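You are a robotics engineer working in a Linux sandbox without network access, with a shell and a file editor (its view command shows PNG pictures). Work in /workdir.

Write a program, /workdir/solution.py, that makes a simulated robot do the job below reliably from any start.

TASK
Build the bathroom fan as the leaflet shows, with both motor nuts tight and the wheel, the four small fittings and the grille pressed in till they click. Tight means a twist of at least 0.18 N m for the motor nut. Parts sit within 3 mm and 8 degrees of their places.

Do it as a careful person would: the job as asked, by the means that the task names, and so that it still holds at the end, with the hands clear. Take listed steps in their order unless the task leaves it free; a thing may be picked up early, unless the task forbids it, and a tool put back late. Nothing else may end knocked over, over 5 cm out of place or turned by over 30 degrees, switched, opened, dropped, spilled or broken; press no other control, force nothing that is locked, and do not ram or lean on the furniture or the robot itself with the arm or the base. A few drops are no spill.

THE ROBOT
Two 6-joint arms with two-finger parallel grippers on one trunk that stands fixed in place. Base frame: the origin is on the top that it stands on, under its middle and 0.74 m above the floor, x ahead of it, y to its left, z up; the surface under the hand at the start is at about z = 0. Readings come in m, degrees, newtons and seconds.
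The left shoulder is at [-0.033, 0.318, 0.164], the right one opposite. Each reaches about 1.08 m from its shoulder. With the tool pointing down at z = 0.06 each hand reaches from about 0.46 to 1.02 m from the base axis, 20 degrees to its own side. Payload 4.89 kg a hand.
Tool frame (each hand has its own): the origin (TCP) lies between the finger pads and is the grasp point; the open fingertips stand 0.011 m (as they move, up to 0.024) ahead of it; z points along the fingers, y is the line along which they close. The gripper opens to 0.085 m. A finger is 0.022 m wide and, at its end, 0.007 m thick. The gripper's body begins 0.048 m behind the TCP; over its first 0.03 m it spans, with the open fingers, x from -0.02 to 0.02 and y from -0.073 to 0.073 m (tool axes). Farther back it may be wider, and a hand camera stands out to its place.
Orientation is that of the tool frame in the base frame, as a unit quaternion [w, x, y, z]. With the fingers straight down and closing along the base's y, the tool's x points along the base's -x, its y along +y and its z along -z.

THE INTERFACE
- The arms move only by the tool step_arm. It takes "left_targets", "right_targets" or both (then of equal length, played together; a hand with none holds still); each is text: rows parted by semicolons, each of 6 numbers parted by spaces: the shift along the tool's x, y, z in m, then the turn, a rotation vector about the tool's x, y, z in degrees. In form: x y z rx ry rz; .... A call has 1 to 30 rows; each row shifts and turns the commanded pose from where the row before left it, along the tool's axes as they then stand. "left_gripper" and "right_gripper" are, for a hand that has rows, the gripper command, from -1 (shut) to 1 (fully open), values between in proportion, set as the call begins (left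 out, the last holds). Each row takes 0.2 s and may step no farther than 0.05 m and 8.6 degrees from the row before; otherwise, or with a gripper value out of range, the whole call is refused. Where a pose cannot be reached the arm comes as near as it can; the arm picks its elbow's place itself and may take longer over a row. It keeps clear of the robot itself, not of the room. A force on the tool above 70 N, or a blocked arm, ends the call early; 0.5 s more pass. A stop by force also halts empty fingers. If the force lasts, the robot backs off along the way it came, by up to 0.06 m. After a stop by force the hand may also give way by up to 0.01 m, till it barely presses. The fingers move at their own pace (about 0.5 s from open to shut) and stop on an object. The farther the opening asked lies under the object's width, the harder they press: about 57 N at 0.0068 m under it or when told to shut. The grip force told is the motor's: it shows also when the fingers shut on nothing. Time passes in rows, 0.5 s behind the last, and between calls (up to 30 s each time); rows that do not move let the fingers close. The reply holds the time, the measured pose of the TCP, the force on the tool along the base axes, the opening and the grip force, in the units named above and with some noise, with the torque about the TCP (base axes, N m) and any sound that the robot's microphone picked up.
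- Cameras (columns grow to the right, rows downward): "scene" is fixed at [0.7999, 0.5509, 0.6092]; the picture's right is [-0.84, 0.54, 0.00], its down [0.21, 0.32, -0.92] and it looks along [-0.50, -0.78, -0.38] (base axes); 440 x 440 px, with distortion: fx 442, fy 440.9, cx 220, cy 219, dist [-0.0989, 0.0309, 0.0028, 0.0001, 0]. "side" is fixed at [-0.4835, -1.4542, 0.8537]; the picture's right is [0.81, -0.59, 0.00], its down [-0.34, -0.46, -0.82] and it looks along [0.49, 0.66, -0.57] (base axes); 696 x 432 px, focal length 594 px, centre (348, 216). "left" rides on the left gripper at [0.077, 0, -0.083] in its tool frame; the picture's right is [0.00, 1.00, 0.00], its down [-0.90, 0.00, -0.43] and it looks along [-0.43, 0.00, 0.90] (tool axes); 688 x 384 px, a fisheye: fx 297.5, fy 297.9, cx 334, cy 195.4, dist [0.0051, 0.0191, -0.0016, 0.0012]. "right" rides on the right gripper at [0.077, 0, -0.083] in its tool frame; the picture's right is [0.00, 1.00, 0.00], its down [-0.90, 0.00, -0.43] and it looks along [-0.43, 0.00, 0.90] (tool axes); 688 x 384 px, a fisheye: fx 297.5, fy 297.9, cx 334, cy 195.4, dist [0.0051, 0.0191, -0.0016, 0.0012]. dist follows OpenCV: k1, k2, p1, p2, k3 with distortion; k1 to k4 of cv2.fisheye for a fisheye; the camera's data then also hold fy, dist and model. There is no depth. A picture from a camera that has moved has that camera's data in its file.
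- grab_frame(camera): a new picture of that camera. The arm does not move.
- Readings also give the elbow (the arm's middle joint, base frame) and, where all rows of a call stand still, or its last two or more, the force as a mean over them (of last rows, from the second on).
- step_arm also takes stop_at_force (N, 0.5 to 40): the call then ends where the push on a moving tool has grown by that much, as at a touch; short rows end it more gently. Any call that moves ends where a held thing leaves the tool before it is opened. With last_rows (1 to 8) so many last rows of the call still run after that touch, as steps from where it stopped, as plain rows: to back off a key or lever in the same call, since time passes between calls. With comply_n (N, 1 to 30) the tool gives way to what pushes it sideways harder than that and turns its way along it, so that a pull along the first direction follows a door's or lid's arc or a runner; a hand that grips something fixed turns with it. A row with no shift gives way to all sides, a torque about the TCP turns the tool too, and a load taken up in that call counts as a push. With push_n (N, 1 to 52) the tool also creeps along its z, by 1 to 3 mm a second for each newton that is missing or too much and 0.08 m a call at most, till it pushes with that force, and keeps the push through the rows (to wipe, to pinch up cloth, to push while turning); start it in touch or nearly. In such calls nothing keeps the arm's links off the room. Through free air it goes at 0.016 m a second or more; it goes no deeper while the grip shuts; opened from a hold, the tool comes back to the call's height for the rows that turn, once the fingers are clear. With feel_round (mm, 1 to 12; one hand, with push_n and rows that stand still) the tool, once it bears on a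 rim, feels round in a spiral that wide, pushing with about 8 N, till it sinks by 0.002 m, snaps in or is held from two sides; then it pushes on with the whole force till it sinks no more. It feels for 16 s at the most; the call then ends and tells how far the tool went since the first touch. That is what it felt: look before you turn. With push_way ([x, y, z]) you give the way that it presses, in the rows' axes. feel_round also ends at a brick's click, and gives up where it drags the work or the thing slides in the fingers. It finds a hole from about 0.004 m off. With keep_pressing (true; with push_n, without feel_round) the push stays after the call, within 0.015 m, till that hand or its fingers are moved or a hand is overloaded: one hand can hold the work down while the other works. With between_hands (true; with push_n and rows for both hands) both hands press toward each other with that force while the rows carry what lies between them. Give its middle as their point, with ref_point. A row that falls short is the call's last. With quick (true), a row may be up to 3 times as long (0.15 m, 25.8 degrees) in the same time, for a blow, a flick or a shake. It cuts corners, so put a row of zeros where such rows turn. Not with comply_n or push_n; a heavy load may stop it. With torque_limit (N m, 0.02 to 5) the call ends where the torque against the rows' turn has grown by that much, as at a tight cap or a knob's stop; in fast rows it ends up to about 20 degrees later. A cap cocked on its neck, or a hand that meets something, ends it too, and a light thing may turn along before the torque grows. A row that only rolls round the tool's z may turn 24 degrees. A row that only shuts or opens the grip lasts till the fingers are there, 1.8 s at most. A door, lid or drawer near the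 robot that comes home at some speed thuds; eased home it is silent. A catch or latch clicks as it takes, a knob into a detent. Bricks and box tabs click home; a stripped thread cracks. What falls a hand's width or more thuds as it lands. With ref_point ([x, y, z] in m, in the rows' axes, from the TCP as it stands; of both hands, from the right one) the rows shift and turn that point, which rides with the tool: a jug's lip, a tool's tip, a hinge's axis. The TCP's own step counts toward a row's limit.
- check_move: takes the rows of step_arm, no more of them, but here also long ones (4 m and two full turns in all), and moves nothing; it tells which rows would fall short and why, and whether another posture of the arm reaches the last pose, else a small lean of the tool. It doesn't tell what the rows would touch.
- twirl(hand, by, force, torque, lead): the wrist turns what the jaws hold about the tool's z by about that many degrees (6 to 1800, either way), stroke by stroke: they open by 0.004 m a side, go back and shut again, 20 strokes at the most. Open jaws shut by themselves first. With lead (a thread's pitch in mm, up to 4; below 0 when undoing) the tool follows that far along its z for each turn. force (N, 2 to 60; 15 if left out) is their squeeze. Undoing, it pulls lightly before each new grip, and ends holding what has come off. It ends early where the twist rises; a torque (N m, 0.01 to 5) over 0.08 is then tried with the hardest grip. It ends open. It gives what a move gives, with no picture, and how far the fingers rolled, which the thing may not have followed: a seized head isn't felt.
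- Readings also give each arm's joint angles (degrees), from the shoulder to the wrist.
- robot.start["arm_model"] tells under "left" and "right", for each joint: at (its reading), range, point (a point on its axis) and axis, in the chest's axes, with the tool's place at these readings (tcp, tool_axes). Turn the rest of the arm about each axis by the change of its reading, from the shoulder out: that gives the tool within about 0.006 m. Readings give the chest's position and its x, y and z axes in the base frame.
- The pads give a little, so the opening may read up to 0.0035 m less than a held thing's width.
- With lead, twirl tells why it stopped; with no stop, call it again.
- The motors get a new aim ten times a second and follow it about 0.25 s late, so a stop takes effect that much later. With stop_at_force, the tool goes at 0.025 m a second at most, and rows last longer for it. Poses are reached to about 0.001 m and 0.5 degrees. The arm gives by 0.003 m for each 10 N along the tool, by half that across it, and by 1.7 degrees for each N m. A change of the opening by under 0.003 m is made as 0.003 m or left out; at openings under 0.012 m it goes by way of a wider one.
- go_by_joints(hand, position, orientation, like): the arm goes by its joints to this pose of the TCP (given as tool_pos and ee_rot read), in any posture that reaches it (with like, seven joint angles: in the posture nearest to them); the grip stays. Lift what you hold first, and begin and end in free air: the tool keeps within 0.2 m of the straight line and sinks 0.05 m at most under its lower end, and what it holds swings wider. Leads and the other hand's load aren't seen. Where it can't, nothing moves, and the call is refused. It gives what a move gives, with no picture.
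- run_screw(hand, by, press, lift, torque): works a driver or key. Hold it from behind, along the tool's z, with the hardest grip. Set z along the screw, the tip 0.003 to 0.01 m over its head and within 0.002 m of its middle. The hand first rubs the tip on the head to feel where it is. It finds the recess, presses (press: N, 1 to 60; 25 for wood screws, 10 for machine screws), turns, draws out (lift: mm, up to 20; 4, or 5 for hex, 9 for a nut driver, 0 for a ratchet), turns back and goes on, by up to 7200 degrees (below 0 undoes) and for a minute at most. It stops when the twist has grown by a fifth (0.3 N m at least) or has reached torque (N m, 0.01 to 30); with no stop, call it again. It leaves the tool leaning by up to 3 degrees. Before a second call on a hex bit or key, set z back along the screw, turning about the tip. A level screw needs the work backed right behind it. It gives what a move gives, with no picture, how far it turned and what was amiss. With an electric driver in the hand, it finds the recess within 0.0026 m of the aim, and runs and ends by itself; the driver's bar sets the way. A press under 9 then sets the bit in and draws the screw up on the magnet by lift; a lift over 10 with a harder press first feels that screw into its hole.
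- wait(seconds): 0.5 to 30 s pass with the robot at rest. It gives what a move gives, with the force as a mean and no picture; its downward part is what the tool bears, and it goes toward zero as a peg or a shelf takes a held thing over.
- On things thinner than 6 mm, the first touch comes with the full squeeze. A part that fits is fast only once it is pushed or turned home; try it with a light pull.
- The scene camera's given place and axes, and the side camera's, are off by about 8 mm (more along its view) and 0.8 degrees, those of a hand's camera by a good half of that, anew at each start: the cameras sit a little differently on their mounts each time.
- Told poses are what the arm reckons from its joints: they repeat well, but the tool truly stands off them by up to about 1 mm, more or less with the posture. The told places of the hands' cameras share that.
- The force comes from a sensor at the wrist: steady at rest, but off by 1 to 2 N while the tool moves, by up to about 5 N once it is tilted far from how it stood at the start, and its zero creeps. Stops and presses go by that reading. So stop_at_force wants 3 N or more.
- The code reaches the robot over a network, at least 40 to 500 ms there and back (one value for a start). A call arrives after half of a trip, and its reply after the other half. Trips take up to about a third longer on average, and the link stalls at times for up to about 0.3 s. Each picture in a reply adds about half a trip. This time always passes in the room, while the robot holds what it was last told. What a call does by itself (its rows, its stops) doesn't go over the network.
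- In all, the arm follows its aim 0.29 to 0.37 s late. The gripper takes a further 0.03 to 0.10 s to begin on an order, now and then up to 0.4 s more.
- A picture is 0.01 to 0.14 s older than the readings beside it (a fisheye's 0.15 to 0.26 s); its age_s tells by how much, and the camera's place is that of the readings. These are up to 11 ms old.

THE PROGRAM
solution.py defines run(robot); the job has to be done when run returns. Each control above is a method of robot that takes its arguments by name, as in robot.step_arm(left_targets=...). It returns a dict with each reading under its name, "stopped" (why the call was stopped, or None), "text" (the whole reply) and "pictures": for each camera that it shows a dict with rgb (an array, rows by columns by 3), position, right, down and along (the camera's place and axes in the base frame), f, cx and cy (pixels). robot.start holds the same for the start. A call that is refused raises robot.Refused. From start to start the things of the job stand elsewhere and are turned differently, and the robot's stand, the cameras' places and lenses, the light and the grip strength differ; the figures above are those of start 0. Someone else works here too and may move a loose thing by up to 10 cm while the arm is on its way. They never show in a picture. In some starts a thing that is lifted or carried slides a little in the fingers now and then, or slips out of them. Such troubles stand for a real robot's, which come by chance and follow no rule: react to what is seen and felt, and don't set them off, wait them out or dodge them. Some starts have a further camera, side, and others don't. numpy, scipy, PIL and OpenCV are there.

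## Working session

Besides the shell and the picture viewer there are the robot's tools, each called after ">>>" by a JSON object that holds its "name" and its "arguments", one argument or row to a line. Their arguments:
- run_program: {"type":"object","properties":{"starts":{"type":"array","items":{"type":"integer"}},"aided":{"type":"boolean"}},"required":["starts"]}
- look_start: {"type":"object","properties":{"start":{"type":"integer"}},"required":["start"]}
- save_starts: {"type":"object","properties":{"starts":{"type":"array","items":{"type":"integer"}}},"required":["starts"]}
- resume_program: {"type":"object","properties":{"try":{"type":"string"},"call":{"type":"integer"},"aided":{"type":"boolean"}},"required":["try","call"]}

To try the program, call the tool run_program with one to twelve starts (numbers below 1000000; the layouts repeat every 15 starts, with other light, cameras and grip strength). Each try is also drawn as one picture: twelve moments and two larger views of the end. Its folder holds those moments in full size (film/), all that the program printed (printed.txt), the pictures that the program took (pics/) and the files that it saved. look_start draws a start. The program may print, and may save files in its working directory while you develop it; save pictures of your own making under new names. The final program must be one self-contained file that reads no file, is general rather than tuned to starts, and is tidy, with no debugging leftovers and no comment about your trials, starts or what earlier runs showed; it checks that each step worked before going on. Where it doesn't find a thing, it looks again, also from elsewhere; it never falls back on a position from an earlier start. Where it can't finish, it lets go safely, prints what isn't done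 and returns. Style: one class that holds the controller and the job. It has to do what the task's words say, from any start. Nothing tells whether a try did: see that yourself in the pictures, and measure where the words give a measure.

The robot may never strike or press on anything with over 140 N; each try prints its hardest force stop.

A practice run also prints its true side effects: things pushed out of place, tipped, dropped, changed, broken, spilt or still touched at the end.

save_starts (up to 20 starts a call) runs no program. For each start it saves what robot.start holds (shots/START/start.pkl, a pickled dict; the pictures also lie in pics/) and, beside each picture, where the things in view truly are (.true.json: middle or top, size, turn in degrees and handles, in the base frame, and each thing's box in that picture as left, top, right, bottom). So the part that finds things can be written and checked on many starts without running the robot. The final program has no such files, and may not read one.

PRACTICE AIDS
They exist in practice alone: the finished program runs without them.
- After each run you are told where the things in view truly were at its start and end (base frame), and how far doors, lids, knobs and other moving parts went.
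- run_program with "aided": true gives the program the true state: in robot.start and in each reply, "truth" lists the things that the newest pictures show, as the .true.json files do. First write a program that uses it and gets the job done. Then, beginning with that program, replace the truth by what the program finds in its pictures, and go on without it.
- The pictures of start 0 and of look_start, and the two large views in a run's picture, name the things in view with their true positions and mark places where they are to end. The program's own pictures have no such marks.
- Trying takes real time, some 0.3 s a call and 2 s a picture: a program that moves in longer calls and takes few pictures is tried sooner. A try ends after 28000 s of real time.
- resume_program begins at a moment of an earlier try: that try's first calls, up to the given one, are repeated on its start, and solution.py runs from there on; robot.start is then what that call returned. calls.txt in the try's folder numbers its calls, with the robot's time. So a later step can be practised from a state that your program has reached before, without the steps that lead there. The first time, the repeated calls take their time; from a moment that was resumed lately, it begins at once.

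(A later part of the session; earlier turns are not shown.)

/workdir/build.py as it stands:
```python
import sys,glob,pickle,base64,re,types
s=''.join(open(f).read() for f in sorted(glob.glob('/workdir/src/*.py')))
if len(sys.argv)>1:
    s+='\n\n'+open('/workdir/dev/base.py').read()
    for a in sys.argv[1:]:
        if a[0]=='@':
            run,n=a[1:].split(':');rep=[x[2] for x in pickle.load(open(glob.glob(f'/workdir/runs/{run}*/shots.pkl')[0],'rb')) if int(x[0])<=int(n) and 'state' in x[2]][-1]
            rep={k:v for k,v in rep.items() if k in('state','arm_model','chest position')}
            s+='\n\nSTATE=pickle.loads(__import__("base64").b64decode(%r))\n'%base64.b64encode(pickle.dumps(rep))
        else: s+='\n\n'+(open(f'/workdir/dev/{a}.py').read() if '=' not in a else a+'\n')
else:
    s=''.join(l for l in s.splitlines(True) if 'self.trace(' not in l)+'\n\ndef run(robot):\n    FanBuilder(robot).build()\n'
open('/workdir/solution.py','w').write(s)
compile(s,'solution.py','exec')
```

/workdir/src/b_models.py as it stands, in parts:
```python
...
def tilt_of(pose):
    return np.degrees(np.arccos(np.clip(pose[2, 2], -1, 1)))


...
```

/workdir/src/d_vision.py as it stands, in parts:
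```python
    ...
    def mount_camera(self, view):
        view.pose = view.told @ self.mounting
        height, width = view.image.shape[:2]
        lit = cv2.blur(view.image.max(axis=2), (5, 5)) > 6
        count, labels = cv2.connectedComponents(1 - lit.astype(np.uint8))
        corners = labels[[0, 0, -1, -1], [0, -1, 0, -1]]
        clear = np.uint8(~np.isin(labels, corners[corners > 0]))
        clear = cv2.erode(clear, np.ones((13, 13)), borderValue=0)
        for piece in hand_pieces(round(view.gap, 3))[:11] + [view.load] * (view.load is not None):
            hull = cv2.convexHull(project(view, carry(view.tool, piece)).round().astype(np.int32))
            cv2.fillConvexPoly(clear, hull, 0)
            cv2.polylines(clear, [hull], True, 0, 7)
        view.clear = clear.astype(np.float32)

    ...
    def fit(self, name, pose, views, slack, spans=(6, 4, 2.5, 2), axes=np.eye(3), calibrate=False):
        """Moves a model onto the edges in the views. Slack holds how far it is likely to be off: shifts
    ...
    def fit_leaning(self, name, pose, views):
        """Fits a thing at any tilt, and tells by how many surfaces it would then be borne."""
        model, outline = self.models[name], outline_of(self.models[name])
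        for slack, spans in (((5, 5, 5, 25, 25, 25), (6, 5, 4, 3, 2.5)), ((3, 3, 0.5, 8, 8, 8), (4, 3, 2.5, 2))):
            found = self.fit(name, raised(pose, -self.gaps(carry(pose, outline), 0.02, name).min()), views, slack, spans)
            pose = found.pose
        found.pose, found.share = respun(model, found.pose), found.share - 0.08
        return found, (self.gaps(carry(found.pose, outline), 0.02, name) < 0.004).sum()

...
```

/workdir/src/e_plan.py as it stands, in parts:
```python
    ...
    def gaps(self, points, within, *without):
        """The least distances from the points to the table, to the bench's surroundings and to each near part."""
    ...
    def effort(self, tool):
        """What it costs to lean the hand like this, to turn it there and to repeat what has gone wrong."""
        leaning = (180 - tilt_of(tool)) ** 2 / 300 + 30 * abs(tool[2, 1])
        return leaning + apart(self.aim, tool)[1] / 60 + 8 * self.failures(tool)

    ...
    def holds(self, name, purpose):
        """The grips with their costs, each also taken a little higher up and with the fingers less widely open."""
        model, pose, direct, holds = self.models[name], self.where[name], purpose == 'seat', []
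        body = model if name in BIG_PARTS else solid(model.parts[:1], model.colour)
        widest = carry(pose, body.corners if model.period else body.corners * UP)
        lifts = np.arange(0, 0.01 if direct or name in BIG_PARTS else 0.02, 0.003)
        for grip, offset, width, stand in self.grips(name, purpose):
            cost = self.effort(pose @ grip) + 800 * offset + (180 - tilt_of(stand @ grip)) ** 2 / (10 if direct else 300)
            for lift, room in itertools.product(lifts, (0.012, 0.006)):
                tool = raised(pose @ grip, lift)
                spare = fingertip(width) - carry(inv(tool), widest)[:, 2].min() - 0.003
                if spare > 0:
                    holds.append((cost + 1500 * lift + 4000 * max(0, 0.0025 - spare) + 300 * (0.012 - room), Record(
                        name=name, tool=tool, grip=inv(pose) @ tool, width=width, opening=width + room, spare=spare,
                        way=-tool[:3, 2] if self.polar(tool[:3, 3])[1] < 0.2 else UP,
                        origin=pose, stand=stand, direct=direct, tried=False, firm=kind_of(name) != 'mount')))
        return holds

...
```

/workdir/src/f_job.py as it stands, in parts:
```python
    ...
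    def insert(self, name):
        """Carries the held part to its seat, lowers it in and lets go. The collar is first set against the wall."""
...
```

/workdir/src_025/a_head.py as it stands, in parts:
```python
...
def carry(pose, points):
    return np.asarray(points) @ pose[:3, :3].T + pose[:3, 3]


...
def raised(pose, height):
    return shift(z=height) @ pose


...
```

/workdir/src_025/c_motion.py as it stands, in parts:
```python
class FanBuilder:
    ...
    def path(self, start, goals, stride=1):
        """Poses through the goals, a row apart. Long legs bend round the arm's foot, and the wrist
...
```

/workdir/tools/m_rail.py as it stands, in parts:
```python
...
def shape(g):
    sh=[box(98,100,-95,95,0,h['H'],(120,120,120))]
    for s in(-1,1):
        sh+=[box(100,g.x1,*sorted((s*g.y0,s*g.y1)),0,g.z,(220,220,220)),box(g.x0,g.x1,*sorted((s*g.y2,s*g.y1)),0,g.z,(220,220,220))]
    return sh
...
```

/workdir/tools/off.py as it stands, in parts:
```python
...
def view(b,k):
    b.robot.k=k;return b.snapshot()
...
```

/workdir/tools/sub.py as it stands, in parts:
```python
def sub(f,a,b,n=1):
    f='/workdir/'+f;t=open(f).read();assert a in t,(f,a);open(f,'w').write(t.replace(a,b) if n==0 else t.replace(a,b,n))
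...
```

```bash
cd /workdir && python3 - <<'E'
import sys; sys.path.insert(0,'tools')
from sub import sub
sub('src/d_vision.py',"""        height, width = view.image.shape[:2]
        lit =""","        lit =")
sub('src/d_vision.py',"        count, labels = cv2.connectedComponents(1 - lit.astype(np.uint8))\n","        labels = cv2.connectedComponents(1 - lit.astype(np.uint8))[1]\n")
sub('src/d_vision.py',"""            found = self.fit(name, raised(pose, -self.gaps(carry(pose, outline), 0.02, name).min()), views, slack, spans)
""","""            settled = raised(pose, -self.gaps(carry(pose, outline), 0.02, name).min())
            found = self.fit(name, settled, views, slack, spans)
""")
sub('src/e_plan.py',"""            cost = self.effort(pose @ grip) + 800 * offset + (180 - tilt_of(stand @ grip)) ** 2 / (10 if direct else 300)
""","""            slant = 180 - tilt_of(stand @ grip)
            cost = self.effort(pose @ grip) + 800 * offset + slant ** 2 / (10 if direct else 300)
""")
E
awk 'length>120 {print FILENAME": "FNR": "$0}' src/*.py
export OMP_NUM_THREADS=1; python3 build.py j; (timeout 560 python3 tools/mock.py 3 1 > /tmp/m3.txt 2>&1 &) ; (SLIP="{'nut 2':1,'collar':1}" timeout 560 python3 tools/mock.py 8 2 > /tmp/m8.txt 2>&1 &) ; sleep 5; cat src/b_models.py
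```

```text
# ---- solid models

def box(x0, x1, y0, y1, z0, z1, colour):
    low, high = np.sort([[x0, y0, z0], [x1, y1, z1]], axis=0) / 1000
    return Record(round=False, low=low, high=high, colour=colour)


def tube(u, v, radius, w0, w1, colour, bore=0.0, axis=2):
    """A cylinder from w0 to w1 along the given axis; u and v place it on the two axes that follow."""
    order = [(axis + 1) % 3, (axis + 2) % 3, axis]
    back = np.argsort(order)
    low = np.array([u - radius, v - radius, w0])[back] / 1000
    high = np.array([u + radius, v + radius, w1])[back] / 1000
    return Record(round=True, low=low, high=high, colour=colour, order=order, back=back,
                  radius=radius / 1000, bore=bore / 1000, half=(w1 - w0) / 2000)


def frame(x, y, half_x, half_y, wall, z0, z1, colour):
    """Four walls round an opening of the given half sizes."""
    out_x, out_y = half_x + wall, half_y + wall
    return ([box(x + s * half_x, x + s * out_x, y - out_y, y + out_y, z0, z1, colour) for s in (-1, 1)]
            + [box(x - out_x, x + out_x, y + s * half_y, y + s * out_y, z0, z1, colour) for s in (-1, 1)])


def solid(parts, colour, period=0, tipped=()):
    """A thing's model, its main part first. Its colour is what gives it away in a picture, and it looks the same
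    after a turn by period about z (0: round). Tipped lists the turns about x, then y, in which it may also lie."""
    low, high = np.min([part.low for part in parts], axis=0), np.max([part.high for part in parts], axis=0)
    return Record(parts=parts, colour=colour, period=period, size=high - low, centre=(low + high) / 2,
                  corners=np.array(list(itertools.product(*zip(low, high)))), radius=norm(high - low) / 2,
                  rests=[turn(y=y) @ turn(x=x) for x, y in [(0, 0), *tipped]])


def step(seat, entry, lodged, handle, bite, widths, top, spread, clicks=False):
    """How a part goes in. Its foot ends at the seat, in the housing's frame; it first meets the housing at
    the height of entry and is surely caught at that of lodged. The fingertips go a bite past its handle, where
    it has the given widths across its y and its x. They press on it at the height of top, a spread apart."""
    return Record(seat=shift(*np.divide(seat, 1000)), travel=(entry - seat[2]) / 1000, lodged=(lodged - seat[2]) / 1000,
                  handle=np.divide(handle, 1000), bite=bite / 1000, widths=np.divide(widths, 1000), top=top / 1000,
                  spread=spread / 1000, clicks=clicks)


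def moved(part, offset):
    return Record(**{**vars(part), 'low': part.low + offset, 'high': part.high + offset})


WOOD, RIM, PLANK = (165, 140, 100), (186, 140, 92), (207, 180, 132)
WHITE, STEEL, GREY = (216, 214, 200), (162, 165, 162), (122, 127, 126)
SLATE, BLACK = (68, 68, 65), (33, 33, 31)
RED, ORANGE, COPPER = (204, 82, 62), (226, 102, 38), (160, 96, 58)
YELLOW, BRASS, BLUE = (225, 174, 42), (208, 161, 68), (66, 99, 162)
SHADOW = (0.56, 0.5, 0.4)  # what is left of a colour where only the table lights it
ON_HEAD, ON_SIDE, ON_FRONT, ON_BACK = (180, 0), (90, 0), (0, 90), (0, -90)

MODELS = {
    'housing': solid(
        frame(0, 0, 97.6, 92.6, 2.4, 0, 82, GREY) + [box(-100, 100, -95, 95, 0, 3, GREY)]
        + [tube(0, 40.5, 31, 97.3, 100.3, BLACK, axis=0),
           box(38.5, 81.5, -87.5, -52.5, 3, 40, BLACK), tube(60, -70, 12.6, 46, 49, WHITE, bore=8.5),
           box(-81.5, -38.5, -87.5, -52.5, 3, 40, BLACK), *frame(-60, -70, 12.5, 10.5, 3, 40, 49, WHITE),
           box(38.5, 81.5, 52.5, 87.5, 3, 40, BLACK), *frame(60, 70, 18.5, 10.5, 3, 40, 49, BLUE),
           box(-81.5, -38.5, 52.5, 91.5, 3, 40, BLACK), tube(-60, 72, 16.2, 40, 49, BLACK, bore=13)]
        + [part for s in (-1, 1) for part in (
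            tube(62 * s, 0, 9, 3, 20, STEEL), tube(62 * s, 0, 3, 20, 45, STEEL),
            box(100, 109, 43.5 * s, 49 * s, 0, 60, GREY), box(107, 109, 37.5 * s, 49 * s, 0, 60, GREY))],
        GREY, 360),
    'board': solid(frame(0, 0, 129, 144, 6, 0, 12, RIM) + [box(-130, 130, -145, 145, 0, 6, PLANK)], PLANK, 180),
    'foot': solid([tube(0, 0, 75, 0, 20, SLATE), tube(0, 0, 60, 20, 230, SLATE)], SLATE),
    'mount': solid([tube(0, 0, 11, 0, 12, RED, bore=3.5)], RED, 0, [ON_SIDE]),
    'motor': solid(
        [box(-28, 28, -18, 18, 0, 39.8, SLATE), box(-75, 75, -14, 14, 24.5, 26.5, STEEL),
         box(-14, 14, -25.5, 25.5, 8, 35, COPPER), tube(0, 0, 10.5, 39.8, 42.5, STEEL),
         tube(0, 0, 6.75, 42.5, 46, STEEL), tube(0, 0, 3, 46, 64, STEEL),
         tube(-62, 0, 4, 25, 26.6, SLATE), tube(62, 0, 4, 25, 26.6, SLATE)],
        GREY, 180, [ON_SIDE, (128, 0)]),
    'nut': solid(
        [tube(0, 0, 12.2, 3.4, 15, BRASS), tube(0, 0, 7.9, 0, 3.4, BRASS), tube(0, 0, 3.3, -0.05, 15.05, BLACK)],
        BRASS, 0, [ON_HEAD, ON_SIDE]),
    'wheel': solid(
        [tube(0, 0, 50.4, 0, 2.5, WHITE), tube(0, 0, 49.4, 2.5, 21, STEEL, bore=42.3),
         tube(0, 0, 50.4, 21, 22, WHITE, bore=46), tube(0, 0, 9, 2.5, 26, WHITE), tube(0, 0, 3, 25, 26.05, SLATE)],
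        WHITE),
    'gland': solid([tube(0, 0, 11.6, 7.3, 28, ORANGE, bore=5.7), tube(0, 0, 7.5, 0, 7.3, ORANGE)],
                   ORANGE, 0, [ON_HEAD, ON_SIDE]),
    'receptacle': solid(
        [box(-12, 12, -9.8, 9.8, 0, 30, WHITE)]
        + [box(x - 0.75, x + 0.75, -4, 4, 29, 30.05, BLACK) for x in (-5.8, 5.8)],
        WHITE, 180, [ON_HEAD, ON_SIDE, ON_FRONT]),
    'sensor': solid(
        [box(-18, 18, -10, 10, 1.7, 28, BLUE), box(-16, 16, -8, 8, 0, 1.7, BLUE), tube(0, 0, 5.6, 28, 32, WHITE)]
        + [box(x - 0.5, x + 0.5, -6, 6, 27, 28.05, BLACK) for x in (-15.5, -12.7, -9.9, 9.9, 12.7, 15.5)],
        BLUE, 180, [ON_HEAD, ON_SIDE, ON_FRONT]),
    'capacitor': solid([tube(0, 0, 12.6, 0, 35.6, YELLOW), tube(0, 0, 9, 35.6, 37, BLACK)],
                       YELLOW, 0, [ON_HEAD, ON_SIDE]),
    'collar': solid(
        [box(-21, -17, -42, 42, 0, 75.5, SLATE), tube(0, 37.5, 34, -17, 21, SLATE, bore=30.6, axis=0),
         box(-17, 19, -11, 11, 0, 4.5, SLATE), box(-5, 19, -4, 4, 70, 89, SLATE),
         tube(0, 37.5, 30.6, -21.1, -16.9, GREY, axis=0)], SLATE, 360, [ON_FRONT, ON_BACK, (90, 12), (-90, 12)]),
    'grille': solid(
        [box(-111, 111, -106, 106, 7.5, 14, WHITE), box(-97, 97, -92, 92, 0, 7.5, WHITE),
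         tube(0, 0, 20, 14, 32.7, WHITE), tube(0, 0, 12, 32, 33, STEEL)]
        + [box(-90, 90, 73.3 * s, 76.7 * s, 13, 14.05, SLATE) for s in (-1, 1)],
        WHITE, 180),
}

STEPS = {
    'mount 1': step((-62, 0, 20), 45, 40, (0, 0, 7), 5, [22], 12, 10),
    'mount 2': step((62, 0, 20), 45, 40, (0, 0, 7), 5, [22], 12, 10),
    'motor': step((0, 0, 8), 21, 16, (0, 0, 23), 11, [52, 0], 40, 26),
    'nut 1': step((-62, 0, 34.5), 45, 42.5, (0, 0, 9.5), 6.5, [25.8], 15, 10),
    'nut 2': step((62, 0, 34.5), 45, 42.5, (0, 0, 9.5), 6.5, [25.8], 15, 10),
    'wheel': step((0, 0, 54), 72, 66, (0, 0, 17), 10, [18], 25.5, 8, clicks=True),
    'gland': step((60, -70, 40), 49, 45, (0, 0, 19), 7, [23.6], 28, 10, clicks=True),
    'receptacle': step((-60, -70, 40), 49, 45, (0, 0, 19), 7, [20, 24], 30, 8, clicks=True),
    'sensor': step((60, 70, 40), 49, 45, (0, 0, 19), 7, [20, 36], 28, 17, clicks=True),
    'capacitor': step((-60, 72, 40), 49, 45.5, (0, 0, 22), 8, [25], 37, 8, clicks=True),
    'collar': step((122.3, 0, 3), 60, 10, (7.5, 0, 81), 8, [8, 0], 89.3, 0),
    'grille': step((0, 0, 75), 82, 79, (0, 0, 24), 8, [40], 32.7, 26, clicks=True),
}
# Further grips for a big part that has fallen over: the handle, its turn about z, the bite and the width.
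SPARE_GRIPS = {'collar': [((2, 0, 37.5), 0, 3, 68), ((0, 0, 37.5), 90, -20, 42), ((6, 0, 85), 0, 2, 8)],
               'motor': [((0, 0, 36), 90, 0, 56), ((0, 0, 10), 90, 0, 56)]}
BIG_PARTS = ('motor', 'wheel', 'collar', 'grille')
BOARDS = ('board 1', 'board 2')

UP = np.array([0.0, 0.0, 1.0])
WIDEST = 0.085
GIVE = 0.0003  # m that the arm yields to each newton
TIGHT = 0.22  # N m, with a margin over the 0.18 that a nut needs
WRIST_LENGTH, WRIST_OFFSET = 0.242, 0.134
PARKING = (0.38, 0.34, 0.33)
SAFE_HEIGHT, HOVER = 0.122, 0.05
SURVEY = ((0.30, -0.99, -90), (0.33, -0.83, -90), (0.33, -0.60, -30), (0.30, -0.37, 40), (0.28, -0.20, 90))
SLANTING = (-10, 50, 35)  # leans at which the camera sees a thing's side as well as its top
CAMERA_SLACK = (6, 6, 6, 1, 1, 1)
BENCH = Record(low=np.array([-0.02, -1.1]), high=np.array([0.52, -0.02]))


def kind_of(name):
    return name.split()[0]


def respun(model, pose):
    """A round model's pose, spun about its own axis till its x is level."""
    return pose if model.period else pose @ turn(z=bearing(pose[2, :2]) - 90)


def bottom(model, pose):
    """The height of a model's lowest point."""
    def depth(part):
        spans = abs(pose[2, :3]) * (part.high - part.low) / 2
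        return norm(spans[part.order[:2]]) + spans[part.order[2]] if part.round else spans.sum()
    return min(carry(pose, (part.low + part.high) / 2)[2] - depth(part) for part in model.parts)


def at_rest(model, pose, floor):
    """The nearest pose in which the model lies at rest on a floor of this height."""
    middle, pose = carry(pose, model.centre), respun(model, pose).copy()
    ups = [(rest @ turn(z=spin))[2, :3] for rest in model.rests for spin in range(0, 360, model.period or 360)]
    ups += [axis for axis in np.vstack([np.eye(3), -np.eye(3)]) if max(np.dot(ups, axis)) < 0.95]
    up = max(ups, key=lambda way: way @ pose[2, :3])
    pose[:3, :3] = Rotation.align_vectors(UP, pose[:3, :3] @ up)[0].as_matrix() @ pose[:3, :3]
    return shift(*(middle - carry(pose, model.centre))[:2], floor - bottom(model, pose)) @ pose


def turned_over(model, pose):
    """The pose end for end, with the main part staying in its place."""
    middle = (model.parts[0].low + model.parts[0].high) / 2
    return respun(model, pose @ shift(*middle) @ turn(*ON_HEAD) @ shift(*-middle))


def tilt_of(pose):
    return np.degrees(np.arccos(np.clip(pose[2, 2], -1, 1)))


def fingertip(gap):
    """How far the fingertips stand ahead of the tool's origin at this opening."""
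    return np.sqrt(0.0575 ** 2 - (gap / 2 - 0.0057) ** 2) - 0.033


@functools.cache
def hand_pieces(gap):
    """The gripper and its camera as convex pieces, each given by points on it in the tool's frame."""
    g, t = gap * 500, fingertip(gap) * 1000
    knuckle = 60 + 0.35 * g
    finger = [(-11, 11, [(g, t), (g + 7.5, t), (g + 7.5, t - 44), (g, t - 44)]),
              (-11, 11, [(g + 7, t - 6), (g + 12.5, t - 8), (g + 13, t - 44), (g + 7, t - 44)]),
              (-14, 14, [(g, t - 38), (g + 13, t - 38), (g + 20, t - 44), (g + 31, t - 44), (g + 31, t - 58),
                         (g, t - 58)]),
              (-14, 14, [(g + 14, t - 50), (g + 31, t - 44), (knuckle, -62), (knuckle, -80), (40, -85)]),
              (-20, 20, [(g - 2, t - 50), (g + 14, t - 50), (22, -85), (4, -85)])]
    body = [(-20, 20, [(-25, -48), (25, -48), (42, -85), (-42, -85)]),
            (-38, 38, [(-38, -100), (38, -100), (38, -160), (-38, -160)]),
            (-56, -30, [(-20, -83), (20, -83), (20, -120), (-20, -120)]),
            (35, 98, [(-28, -77), (28, -77), (28, -125), (-28, -125)])]
    pieces = []
    for x0, x1, outline in finger + [(a, b, np.multiply(o, (-1, 1))) for a, b, o in finger] + body:
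        spacing = 3 if min(z for _, z in outline) > -100 else 8
        ring = np.vstack([np.linspace(a, b, int(norm(a - b) / spacing) + 2)
                          for a, b in zip(np.array(outline), np.roll(outline, -1, axis=0))])
        pieces.append(np.vstack([np.c_[np.full(len(ring), x), ring]
                                 for x in np.linspace(x0, x1, (x1 - x0) // spacing + 2)]) / 1000)
    return pieces


def hand_points(gap):
    return np.vstack(hand_pieces(round(gap, 3)))


def pad_corners(tool, gap):
    """Where the two ends of the fingertips' edge are, the lower one first."""
    corners = carry(tool, [(x, 0, fingertip(gap)) for x in (-0.011, 0.011)])
    return corners[corners[:, 2].argsort()]


def workable(tool):
    """Whether the tool hangs steeply enough, with its camera well off the bench."""
    return tool[2, 2] < -0.46 and tool[2, 0] > -0.65 and abs(tool[2, 1]) < 0.55


def distances(model, points):
    """How far each point, in the model's frame, lies outside each of its parts (below zero: inside)."""
    gaps = []
    for part in model.parts:
        local = points - (part.low + part.high) / 2
        if part.round:
            u, v, w = local[:, part.order].T
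            out = np.hypot(u, v)
            excess = np.c_[np.maximum(out - part.radius, part.bore - out if part.bore else -1), abs(w) - part.half]
        else:
            excess = abs(local) - (part.high - part.low) / 2
        gaps.append(norm(np.maximum(excess, 0), axis=1) + np.minimum(excess.max(axis=1), 0))
    return np.array(gaps)


# ---- pictures of the models

def camera_pose(picture):
    pose, axes = shift(*picture['position']), [picture[axis] for axis in ('right', 'down', 'along')]
    pose[:3, :3] = Rotation.from_matrix(np.transpose(axes)).as_matrix()
    return pose


def project(view, points):
    """The pixels at which the fisheye camera sees these points."""
    local = carry(inv(view.pose), points)
    out = np.maximum(np.hypot(local[..., 0], local[..., 1]), 1e-12)
    angle = np.arctan2(out, local[..., 2])
    return view.centre + view.focal * local[..., :2] * (angle * np.polyval(view.lens, angle ** 2) / out)[..., None]


def sight(view, pixels):
    """The directions in which these pixels look."""
    flat = (np.asarray(pixels, float) - view.centre) / view.focal
    out = angle = np.maximum(norm(flat, axis=-1, keepdims=True), 1e-9)
    for _ in range(8):
        angle = out / np.polyval(view.lens, angle ** 2)
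    return np.concatenate([flat * np.sin(angle) / out, np.cos(angle)], axis=-1) @ view.pose[:3, :3].T


def sample(image, pixels):
    pixels = pixels.astype(np.float32)
    return cv2.remap(image, pixels[..., 0], pixels[..., 1], cv2.INTER_LINEAR)


def shade(rgb):
    """Colours as their hue and a little of their brightness, both measured from the table's wood."""
    level = np.log((np.asarray(rgb, np.float32) + 4) / np.float32(np.add(WOOD, 4)))
    hue, brightness = level[..., ::2] - level[..., 1:2], level.mean(axis=-1, keepdims=True)
    return np.concatenate([hue / (norm(hue, axis=-1, keepdims=True) + 0.5), brightness / 5], axis=-1)


def likeness(first, second):
    return np.exp(-((first - second) ** 2).sum(axis=-1) / 0.05)


def grain(image, blur):
    """Which way the edges run at each pixel, as the cosine and sine of twice their angle."""
    level = np.log(image + 12)
    across, down = cv2.Sobel(level, -1, 1, 0, scale=1 / 8), cv2.Sobel(level, -1, 0, 1, scale=1 / 8)
    xx, yy, xy = (cv2.blur(product.sum(axis=2), (3, 3)) for product in (across ** 2, down ** 2, across * down))
    return cv2.GaussianBlur(np.dstack([xx - yy, 2 * xy]) / (xx + yy + 0.004)[..., None], (0, 0), blur)


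def bench_grid(cell, height):
    x, y = np.meshgrid(*(np.arange(a, b, cell) for a, b in zip(BENCH.low, BENCH.high)))
    return np.dstack([x, y, np.full_like(x, height)])


def hits(part, origin, rays):
    """Yields the rays that meet each face of a part, with their depths and the face's normals."""
    first, second = (part.low - origin) / rays, (part.high - origin) / rays
    near = np.minimum(first, second)
    depth = near.max(axis=1)
    met = np.flatnonzero(depth < np.maximum(first, second).min(axis=1))
    if not part.round:
        yield met, depth[met], np.eye(3)[near[met].argmax(axis=1)] * -np.sign(rays[met])
        return
    start, rays = (origin - (part.low + part.high) / 2)[part.order], rays[met][:, part.order]
    a, b = (rays[:, :2] ** 2).sum(axis=1), rays[:, :2] @ start[:2]
    for radius, side in ((part.radius, 1), (part.bore, -1))[:2 if part.bore else 1]:
        root = b * b - a * (start[:2] @ start[:2] - radius ** 2)
        depth = (-b - side * np.sqrt(np.maximum(root, 0))) / a
        point = start + depth[:, None] * rays
        good = (root > 0) & (abs(point[:, 2]) < part.half)
        yield met[good], depth[good], (point[good] * (side / radius, side / radius, 0))[:, part.back]
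    facing = -np.sign(rays[:, 2])
    depth = (facing * part.half - start[2]) / rays[:, 2]
    out = norm(start[:2] + depth[:, None] * rays[:, :2], axis=1)
    good = (out < part.radius) & (out >= part.bore)
    yield met[good], depth[good], np.outer(facing[good], (0, 0, 1))[:, part.back]


def render(scene, origin, rays):
    """What each ray meets among the scene's (model, pose) pairs, or else on the table: its depth, its
    colour, how much light that gets, and the number of the thing (-1 for the table)."""
    depth = origin[2] / np.maximum(-rays[:, 2], 1e-3) + 0.01
    colour, light, owner = np.full((len(rays), 3), WOOD, float), np.ones(len(rays)), np.full(len(rays), -1)
    for number, (model, pose) in enumerate(scene):
        toward = carry(pose, model.centre) - origin
        near = np.flatnonzero(toward @ toward - (rays @ toward) ** 2 < model.radius ** 2)
        start, local = carry(inv(pose), origin), rays[near] @ pose[:3, :3] + 1e-12
        for part in model.parts if len(near) else ():
            for met, far, normals in hits(part, start, local):
                front = (far > 0) & (far < depth[near[met]])
                index = near[met[front]]
                depth[index], colour[index], owner[index] = far[front], part.colour, number
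                light[index] = 0.62 + 0.38 * np.maximum(normals[front] @ pose[2, :3], -0.5)
    return Record(depth=depth, colour=colour, light=light, owner=owner)


def wireframe(model, origin, spacing):
    """Points on a model's edges and on its cylinders' outlines as seen from origin, with their tangents."""
    points, tangents = [], []

    def line(a, b):
        count = int(norm(b - a) / spacing + 0.5)
        points.append(a + np.outer((np.arange(count) + 0.5) / max(count, 1), b - a))
        tangents.append(np.tile((b - a) / norm(b - a), (count, 1)))

    for part in model.parts:
        if not part.round:
            corners = np.array(list(itertools.product(*zip(part.low, part.high))))
            for corner, bit in itertools.product(range(8), (1, 2, 4)):
                if not corner & bit:
                    line(corners[corner], corners[corner | bit])
            continue
        middle, axes = (part.low + part.high) / 2, np.eye(3)[part.order]
        for radius, end in itertools.product(filter(None, (part.radius, part.bore)), (-part.half, part.half)):
            angles = np.linspace(0, 2 * np.pi, max(10, int(2 * np.pi * radius / spacing)), endpoint=False)
            points.append(middle + end * axes[2] + radius * np.c_[np.cos(angles), np.sin(angles)] @ axes[:2])
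            tangents.append(np.c_[-np.sin(angles), np.cos(angles)] @ axes[:2])
        seen_from = axes[:2] @ (origin - middle)
        spread = np.degrees(np.arccos(min(1, part.radius / max(norm(seen_from), 1e-9))))
        for side in (-spread, spread):
            flank = middle + part.radius * heading_to(bearing(seen_from) + side) @ axes
            line(flank - part.half * axes[2], flank + part.half * axes[2])
    return np.vstack(points), np.vstack(tangents)


def outline_of(model, margin=0.0):
    points = wireframe(model, model.centre, 0.003)[0]
    return points + margin * np.sign(points - model.centre)


def unit(vectors):
    return vectors / np.maximum(norm(vectors, axis=-1, keepdims=True), 1e-12)


def expected_edges(view, model, pose, others):
    """The model's edge points that should show in a view, with their pixels, normals and steps in colour."""
    origin = view.pose[:3, 3]
    spacing = max(model.radius / 30, norm(carry(pose, model.centre) - origin) / 150)
    points, tangents = wireframe(model, carry(inv(pose), origin), spacing)
    points, tangents = carry(pose, points), tangents @ pose[:3, :3].T
    pixels, rays = project(view, points), unit(points - origin)
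    across = np.cross(rays, tangents)
    keep = (sample(view.clear, pixels[None])[0] > 0.99) & (norm(across, axis=1) > 0.3)
    points, tangents, pixels, rays, across = points[keep], tangents[keep], pixels[keep], rays[keep], unit(across[keep])
    sides = render([(model, pose)] + others, origin, unit(np.vstack([rays + 0.002 * across, rays - 0.002 * across])))
    depths, colours = sides.depth.reshape(2, -1), (sides.colour * sides.light[:, None]).reshape(2, -1, 3)
    distance, change = norm(points - origin, axis=1), colours[0] - colours[1]
    keep = ((abs(depths.min(axis=0) - distance) < 0.007) & (depths.max(axis=0) > distance - 0.0015)
            & (norm(change, axis=1) > 18) & (sides.owner.reshape(2, -1) == 0).any(axis=0))
    points, pixels = points[keep], pixels[keep]
    normals = unit(project(view, points + 1e-4 * tangents[keep]) - pixels)[:, ::-1] * (-1, 1)
    normals *= np.sign(((project(view, points + 1e-4 * across[keep]) - pixels) * normals).sum(axis=1))[:, None]
    return Record(points=points, pixels=pixels, normals=normals, change=unit(change[keep]),
                  leeway=np.maximum(1.1, 0.0006 * view.focal[0] / distance[keep]))


def weightiest(fits):
    return max(fits, key=attrgetter('weight'))


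def match_edges(view, edges, span):
    """How many pixels along its normal each edge truly lies, and how much to trust that."""
    offsets = np.arange(-span - 1, span + 1.01, 0.5)
    line = edges.pixels[:, None] + offsets[:, None] * edges.normals[:, None]
    along = edges.normals[:, None, ::-1] * (-1, 1)
    profile = sum(sample(view.image, line + k * along) for k in (-1, 0, 1)) / 3
    slope, offsets = profile[:, 2:] - profile[:, :-2], offsets[1:-1]
    strength = np.maximum((slope * edges.change[:, None]).sum(axis=2), 0.35 * norm(slope, axis=2))
    before, peak, after = strength[:, :-2], strength[:, 1:-1], strength[:, 2:]
    merit = np.where((peak > before) & (peak >= after) & (peak > 3.5), np.sqrt(peak), 0)
    merit *= np.exp(-(offsets[1:-1] / span) ** 2)
    best = np.arange(len(merit)), merit.argmax(axis=1)
    bend = np.minimum(before[best] - 2 * peak[best] + after[best], -1e-6)
    found = offsets[1:-1][best[1]] + 0.25 * np.clip((before[best] - after[best]) / bend, -2, 2)
    return found, np.where(merit[best] > 0, np.minimum(peak[best] / 20, 1), 0)
```

```bash
sleep 400; tail -5 /tmp/m3.txt /tmp/m8.txt; pgrep -af mock.py
```

```text
tail: option used in invalid context -- 5
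```

```bash
cd /workdir; for f in /tmp/m3.txt /tmp/m8.txt; do echo == $f; tail -n 8 $f; done; pgrep -af mock.py; ls -la solution.py
```

```text
== /tmp/m3.txt
MOCK slip capacitor [ 0.343 -0.955  0.134]
capacitor: it has left the fingers
The fan is built.
== /tmp/m8.txt
collar: there is no room to take it
collar: there is no room to take it
collar: there is no room to take it
collar: there is no room to take it
collar: there is no room to take it
collar: there is no room to take it
collar: there is no room to take it
Not done: collar, grille
-rw-r--r-- 1 agent agent 88499 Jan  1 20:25 solution.py
```

```bash
cd /workdir; cat /tmp/m8.txt; grep -n -i "collar" runs/mock8/log.txt | head -30; grep -n -i "slip" -B2 -A12 tools/mock.py | head -90
```

```text
MOCK slip nut [ 0.322 -0.7    0.04 ]
nut 1: it is not on its stud
MOCK slip nut [ 0.28  -0.096  0.046]
nut 2: it has left the fingers
MOCK slip nut [ 0.388 -0.092  0.008]
nut 2: it has left the fingers
MOCK slip wheel [ 0.432 -0.825  0.006]
wheel: it does not sit in the fingers as it should
MOCK slip receptacle [ 0.29  -0.81   0.131]
receptacle: it has left the fingers
MOCK slip capacitor [ 0.275 -0.795  0.122]
capacitor: it has left the fingers
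MOCK slip collar [ 0.313 -0.511  0.122]
collar: it has left the fingers
collar: there is no room to take it
collar: there is no room to take it
collar: there is no room to take it
collar: there is no room to take it
collar: there is no room to take it
collar: there is no room to take it
collar: there is no room to take it
collar: there is no room to take it
collar: there is no room to take it
Not done: collar, grille
47:   >> collar 0 [419.2 -972.2 50.5] tilt 0 yaw -65.8 | err [0.2 -0.2 -0.5] tilt 0 yaw -66
911:===== collar cpu 155
916:   >> collar 1.059 [419.1 -972.2 50.5] tilt 0 yaw -66.0 | err [0.1 -0.2 -0.5] tilt 0 yaw -66
928:   >> collar TROUBLE it has left the fingers 0 
936:   >> collar sought 1.009 [331.7 -512.4 37.6] tilt 90 yaw 93.0 | err [-0.0 0.0 0.0] tilt 90 yaw 93
937:   >> collar seated 0.3364 [314.2 -516.3 52.1] tilt 0 yaw 91.8 | err [-17.5 -3.9 14.5] tilt 90 yaw 93
938:   >> collar TROUBLE there is no room to take it 0 
946:   >> collar sought 1.013 [331.7 -512.4 37.6] tilt 90 yaw 93.1 | err [0.0 -0.0 0.0] tilt 90 yaw 93
947:   >> collar seated 0.2675 [315.3 -516.6 52.5] tilt 0 yaw 90.7 | err [-16.4 -4.2 14.9] tilt 90 yaw 93
948:   >> collar TROUBLE there is no room to take it 0 
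982:   >> collar 0 [331.7 -512.4 37.6] tilt 90 yaw 93.1 | err [-0.0 0.0 0.0] tilt 90 yaw 93
991:   >> collar sought 1.017 [331.7 -512.4 37.6] tilt 90 yaw 93.1 | err [-0.0 0.0 0.0] tilt 90 yaw 93
992:   >> collar seated 0.2633 [315.3 -516.5 52.0] tilt 0 yaw 91.5 | err [-16.4 -4.1 14.4] tilt 90 yaw 93
993:   >> collar TROUBLE there is no room to take it 0 
1001:   >> collar sought 1.011 [331.7 -512.4 37.6] tilt 90 yaw 93.1 | err [0.0 -0.0 0.0] tilt 90 yaw 93
1002:   >> collar seated 0.276 [315.0 -516.7 51.8] tilt 0 yaw 91.4 | err [-16.7 -4.3 14.2] tilt 90 yaw 93
1003:   >> collar TROUBLE there is no room to take it 0 
1011:   >> collar sought 1.017 [331.7 -512.4 37.6] tilt 90 yaw 93.1 | err [0.0 -0.0 0.0] tilt 90 yaw 93
1012:   >> collar seated 0.2709 [315.2 -516.6 51.7] tilt 0 yaw 91.3 | err [-16.5 -4.2 14.1] tilt 90 yaw 93
1013:   >> collar TROUBLE there is no room to take it 0 
1047:   >> collar 0 [331.7 -512.4 37.6] tilt 90 yaw 93.1 | err [-0.0 0.0 0.0] tilt 90 yaw 93
1056:   >> collar sought 1.016 [331.7 -512.4 37.6] tilt 90 yaw 93.1 | err [0.0 0.0 0.0] tilt 90 yaw 93
1057:   >> collar seated 0.2692 [315.1 -516.6 52.2] tilt 0 yaw 91.0 | err [-16.6 -4.2 14.6] tilt 90 yaw 93
1058:   >> collar TROUBLE there is no room to take it 0 
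1066:   >> collar sought 1.011 [331.7 -512.4 37.6] tilt 90 yaw 93.1 | err [0.0 -0.0 0.0] tilt 90 yaw 93
1067:   >> collar seated 0.2691 [315.3 -516.6 51.8] tilt 0 yaw 91.4 | err [-16.4 -4.2 14.2] tilt 90 yaw 93
1068:   >> collar TROUBLE there is no room to take it 0 
1076:   >> collar sought 1.012 [331.7 -512.4 37.6] tilt 90 yaw 93.1 | err [0.0 -0.0 0.0] tilt 90 yaw 93
1077:   >> collar seated 0.2758 [315.2 -516.6 51.8] tilt 0 yaw 91.4 | err [-16.5 -4.2 14.2] tilt 90 yaw 93
1078:   >> collar TROUBLE there is no room to take it 0 
4-K={'fan housing':'housing','motor mount':'mount','fan motor':'motor','duct collar':'collar','motor nut':'nut','motor capacitor':'capacitor','blower wheel':'wheel','fan grille':'grille','fan receptacle':'receptacle','cable gland':'gland','humidity sensor':'sensor','fan parts board':'board','fan grille board':'board'}
5-import time as _t;time=Record(sleep=lambda s:0,process_time=_t.process_time)
6:MOVE=os.environ.get('MOVE','').split();SLIP=eval(os.environ.get('SLIP','{}'))
7-class Mock:
8-    class Refused(Exception): pass
9-    def __init__(s,n,seed):
10-        s.start=pickle.load(open(f'/workdir/shots/{n}/start.pkl','rb'));s.b=FanBuilder(s);s.T=s.b.tool();s.g=.085;s.f=0;s.held=None;s.t=0;s.things=[];s.rng=np.random.default_rng(seed);s.trouble=seed>0
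11-        s.pic=s.start['pictures']['right'];C=shift(*s.pic['position']);C[:3,:3]=np.transpose([s.pic[a] for a in('right','down','along')]);s.cam=inv(s.T)@C
12-        for f in glob.glob(f'/workdir/shots/{n}/pics/*.true.json'):
13-            d=json.load(open(f));d=d['things'] if isinstance(d,dict) else d
14-            for t in d:
15-                if t['name'] in K and not any(o.name==t['name'] and norm(np.subtract(o.c,t['centre']))<.008 for o in s.things):
16-                    m=MODELS[K[t['name']]];yaw=0 if (t.get('tilt',0)>45 and not m.period) else t['yaw']
17-                    s.things.append(Record(name=t['name'],c=t['centre'],kind=K[t['name']],m=m,seat=None,P=shift(*t['centre'])@turn(z=yaw)@turn(x=t.get('tilt',0))@shift(*-m.centre)))
18-        if sum(t.kind=='board' for t in s.things)<2: s.things.append(Record(name='fan grille board',kind='board',m=MODELS['board'],seat=None,P=shift(.35,-.3)@turn(z=-90)))
--
74-            for t in s.things:
75-                if t is s.H or t.seat: t.P=M@t.P
76:        if s.held and s.held.kind in SLIP and norm((s.T-s.H.P)[:2,3])<.3 and s.T[2,3]>.12:
77:            t=s.held;k=SLIP.pop(t.kind);print('MOCK slip',t.kind,t.P[:3,3].round(3));t.P=t.P@shift(*t.m.centre)@t.m.rests[k]@shift(*-t.m.centre);s.drop();s.g=s.cmd;return s.reply('a held thing left the tool')
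78-        if s.held and s.held.kind=='nut' and not any(R[0][:5]) and R[0][5]>0:
79-            j=s.seat_of(s.held,s.held.P,.003);room=(s.held.P[2,3]-j.seat[2,3])*360000;a=sum(r[5] for r in R);b=min(a,max(room,0)) if torque_limit else a
80-            s.T=raised(s.T@turn(z=b),-b/360000);s.held.P=s.T@s.held.rel;s.tz=max(0,b-room)*.012;return s.reply('torque' if b<a else None)
81-        for r in R:
82-            assert norm(r[:3])<=.05 and norm(r[3:])<=(8.6 if any(r[:5]) else 24),r
83-            n=int(norm(r[:3])/.0005)+1 if stop_at_force else 1;T0=s.T
84-            for i in range(1,n+1):
85-                T=T0@shift(*np.multiply(r[:3],i/n))@turn(*np.multiply(r[3:],i/n))
86-                if stop_at_force and s.blocked(T,unit(T[:3,3]-T0[:3,3])): return s.reply('the force on the tool changed by as much as was asked')
87-                s.T=T
88-                if s.held: s.held.P=T@s.held.rel
89-            if s.trouble and s.held and s.rng.random()<.008:
90:                t=s.held;print('MOCK slip',t.kind,t.P[:3,3].round(3));t.P=shift(*s.rng.normal(0,.01,2))@t.P@shift(*t.m.centre)@t.m.rests[s.rng.integers(len(t.m.rests))]@shift(*-t.m.centre);s.drop();s.g=s.cmd;return s.reply('a held thing left the tool')
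91-        return s.reply()
92-    def grab_frame(s,camera):
93-        C=s.T@s.cam;p=dict(s.pic,position=C[:3,3].tolist(),right=C[:3,0].tolist(),down=C[:3,1].tolist(),along=C[:3,2].tolist())
94-        v=Record(pose=C@shift(.002,-.003,.002)@turn(.3,-.4,.2),centre=np.array([p['cx'],p['cy']]),focal=np.array([p['f'],p['fy']]),lens=np.r_[p['dist'][::-1],1])
95-        r=render([(t.m,t.P) for t in s.things],v.pose[:3,3],sight(v,np.mgrid[0:384,0:688][::-1].reshape(2,-1).T))
96-        p['rgb']=np.clip(cv2.GaussianBlur((r.colour*r.light[:,None]).reshape(384,688,3),(0,0),.8)+s.rng.normal(0,2,(384,688,3)),0,255).astype(np.uint8)
97-        return {'pictures':{'right':p},'text':'','stopped':None,'truth':[dict(name=t.name,centre=carry(t.P,t.m.centre).round(4).tolist(),yaw=round(bearing(t.P[:3,0])),tilt=round(tilt_of(t.P))) for t in s.things]}
98-n=int(sys.argv[1]);os.makedirs(f'/workdir/runs/mock{n}',exist_ok=True);os.chdir(f'/workdir/runs/mock{n}')
99-run(Mock(n,int(sys.argv[2]) if len(sys.argv)>2 else 0))
```

```bash
cd /workdir; rm -rf src_026; cp -r src src_026; python3 build.py; python3 -m pyflakes solution.py 2>/dev/null; grep -n "trace\|truth\|open(" solution.py; wc -l solution.py; md5sum solution.py; tail -n 12 solution.py
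```

```text
1550 solution.py
975c6e6530fce444da967ad62870161c  solution.py
            for name in STEPS:
                if not self.install(name):
                    break
        except Exception as trouble:
            print(f'Giving up: {trouble}')
        self.clear_hand()
        undone = [name for name in STEPS if name not in self.fitted]
        print('Not done: ' + ', '.join(undone) if undone else 'The fan is built.')


def run(robot):
    FanBuilder(robot).build()
```

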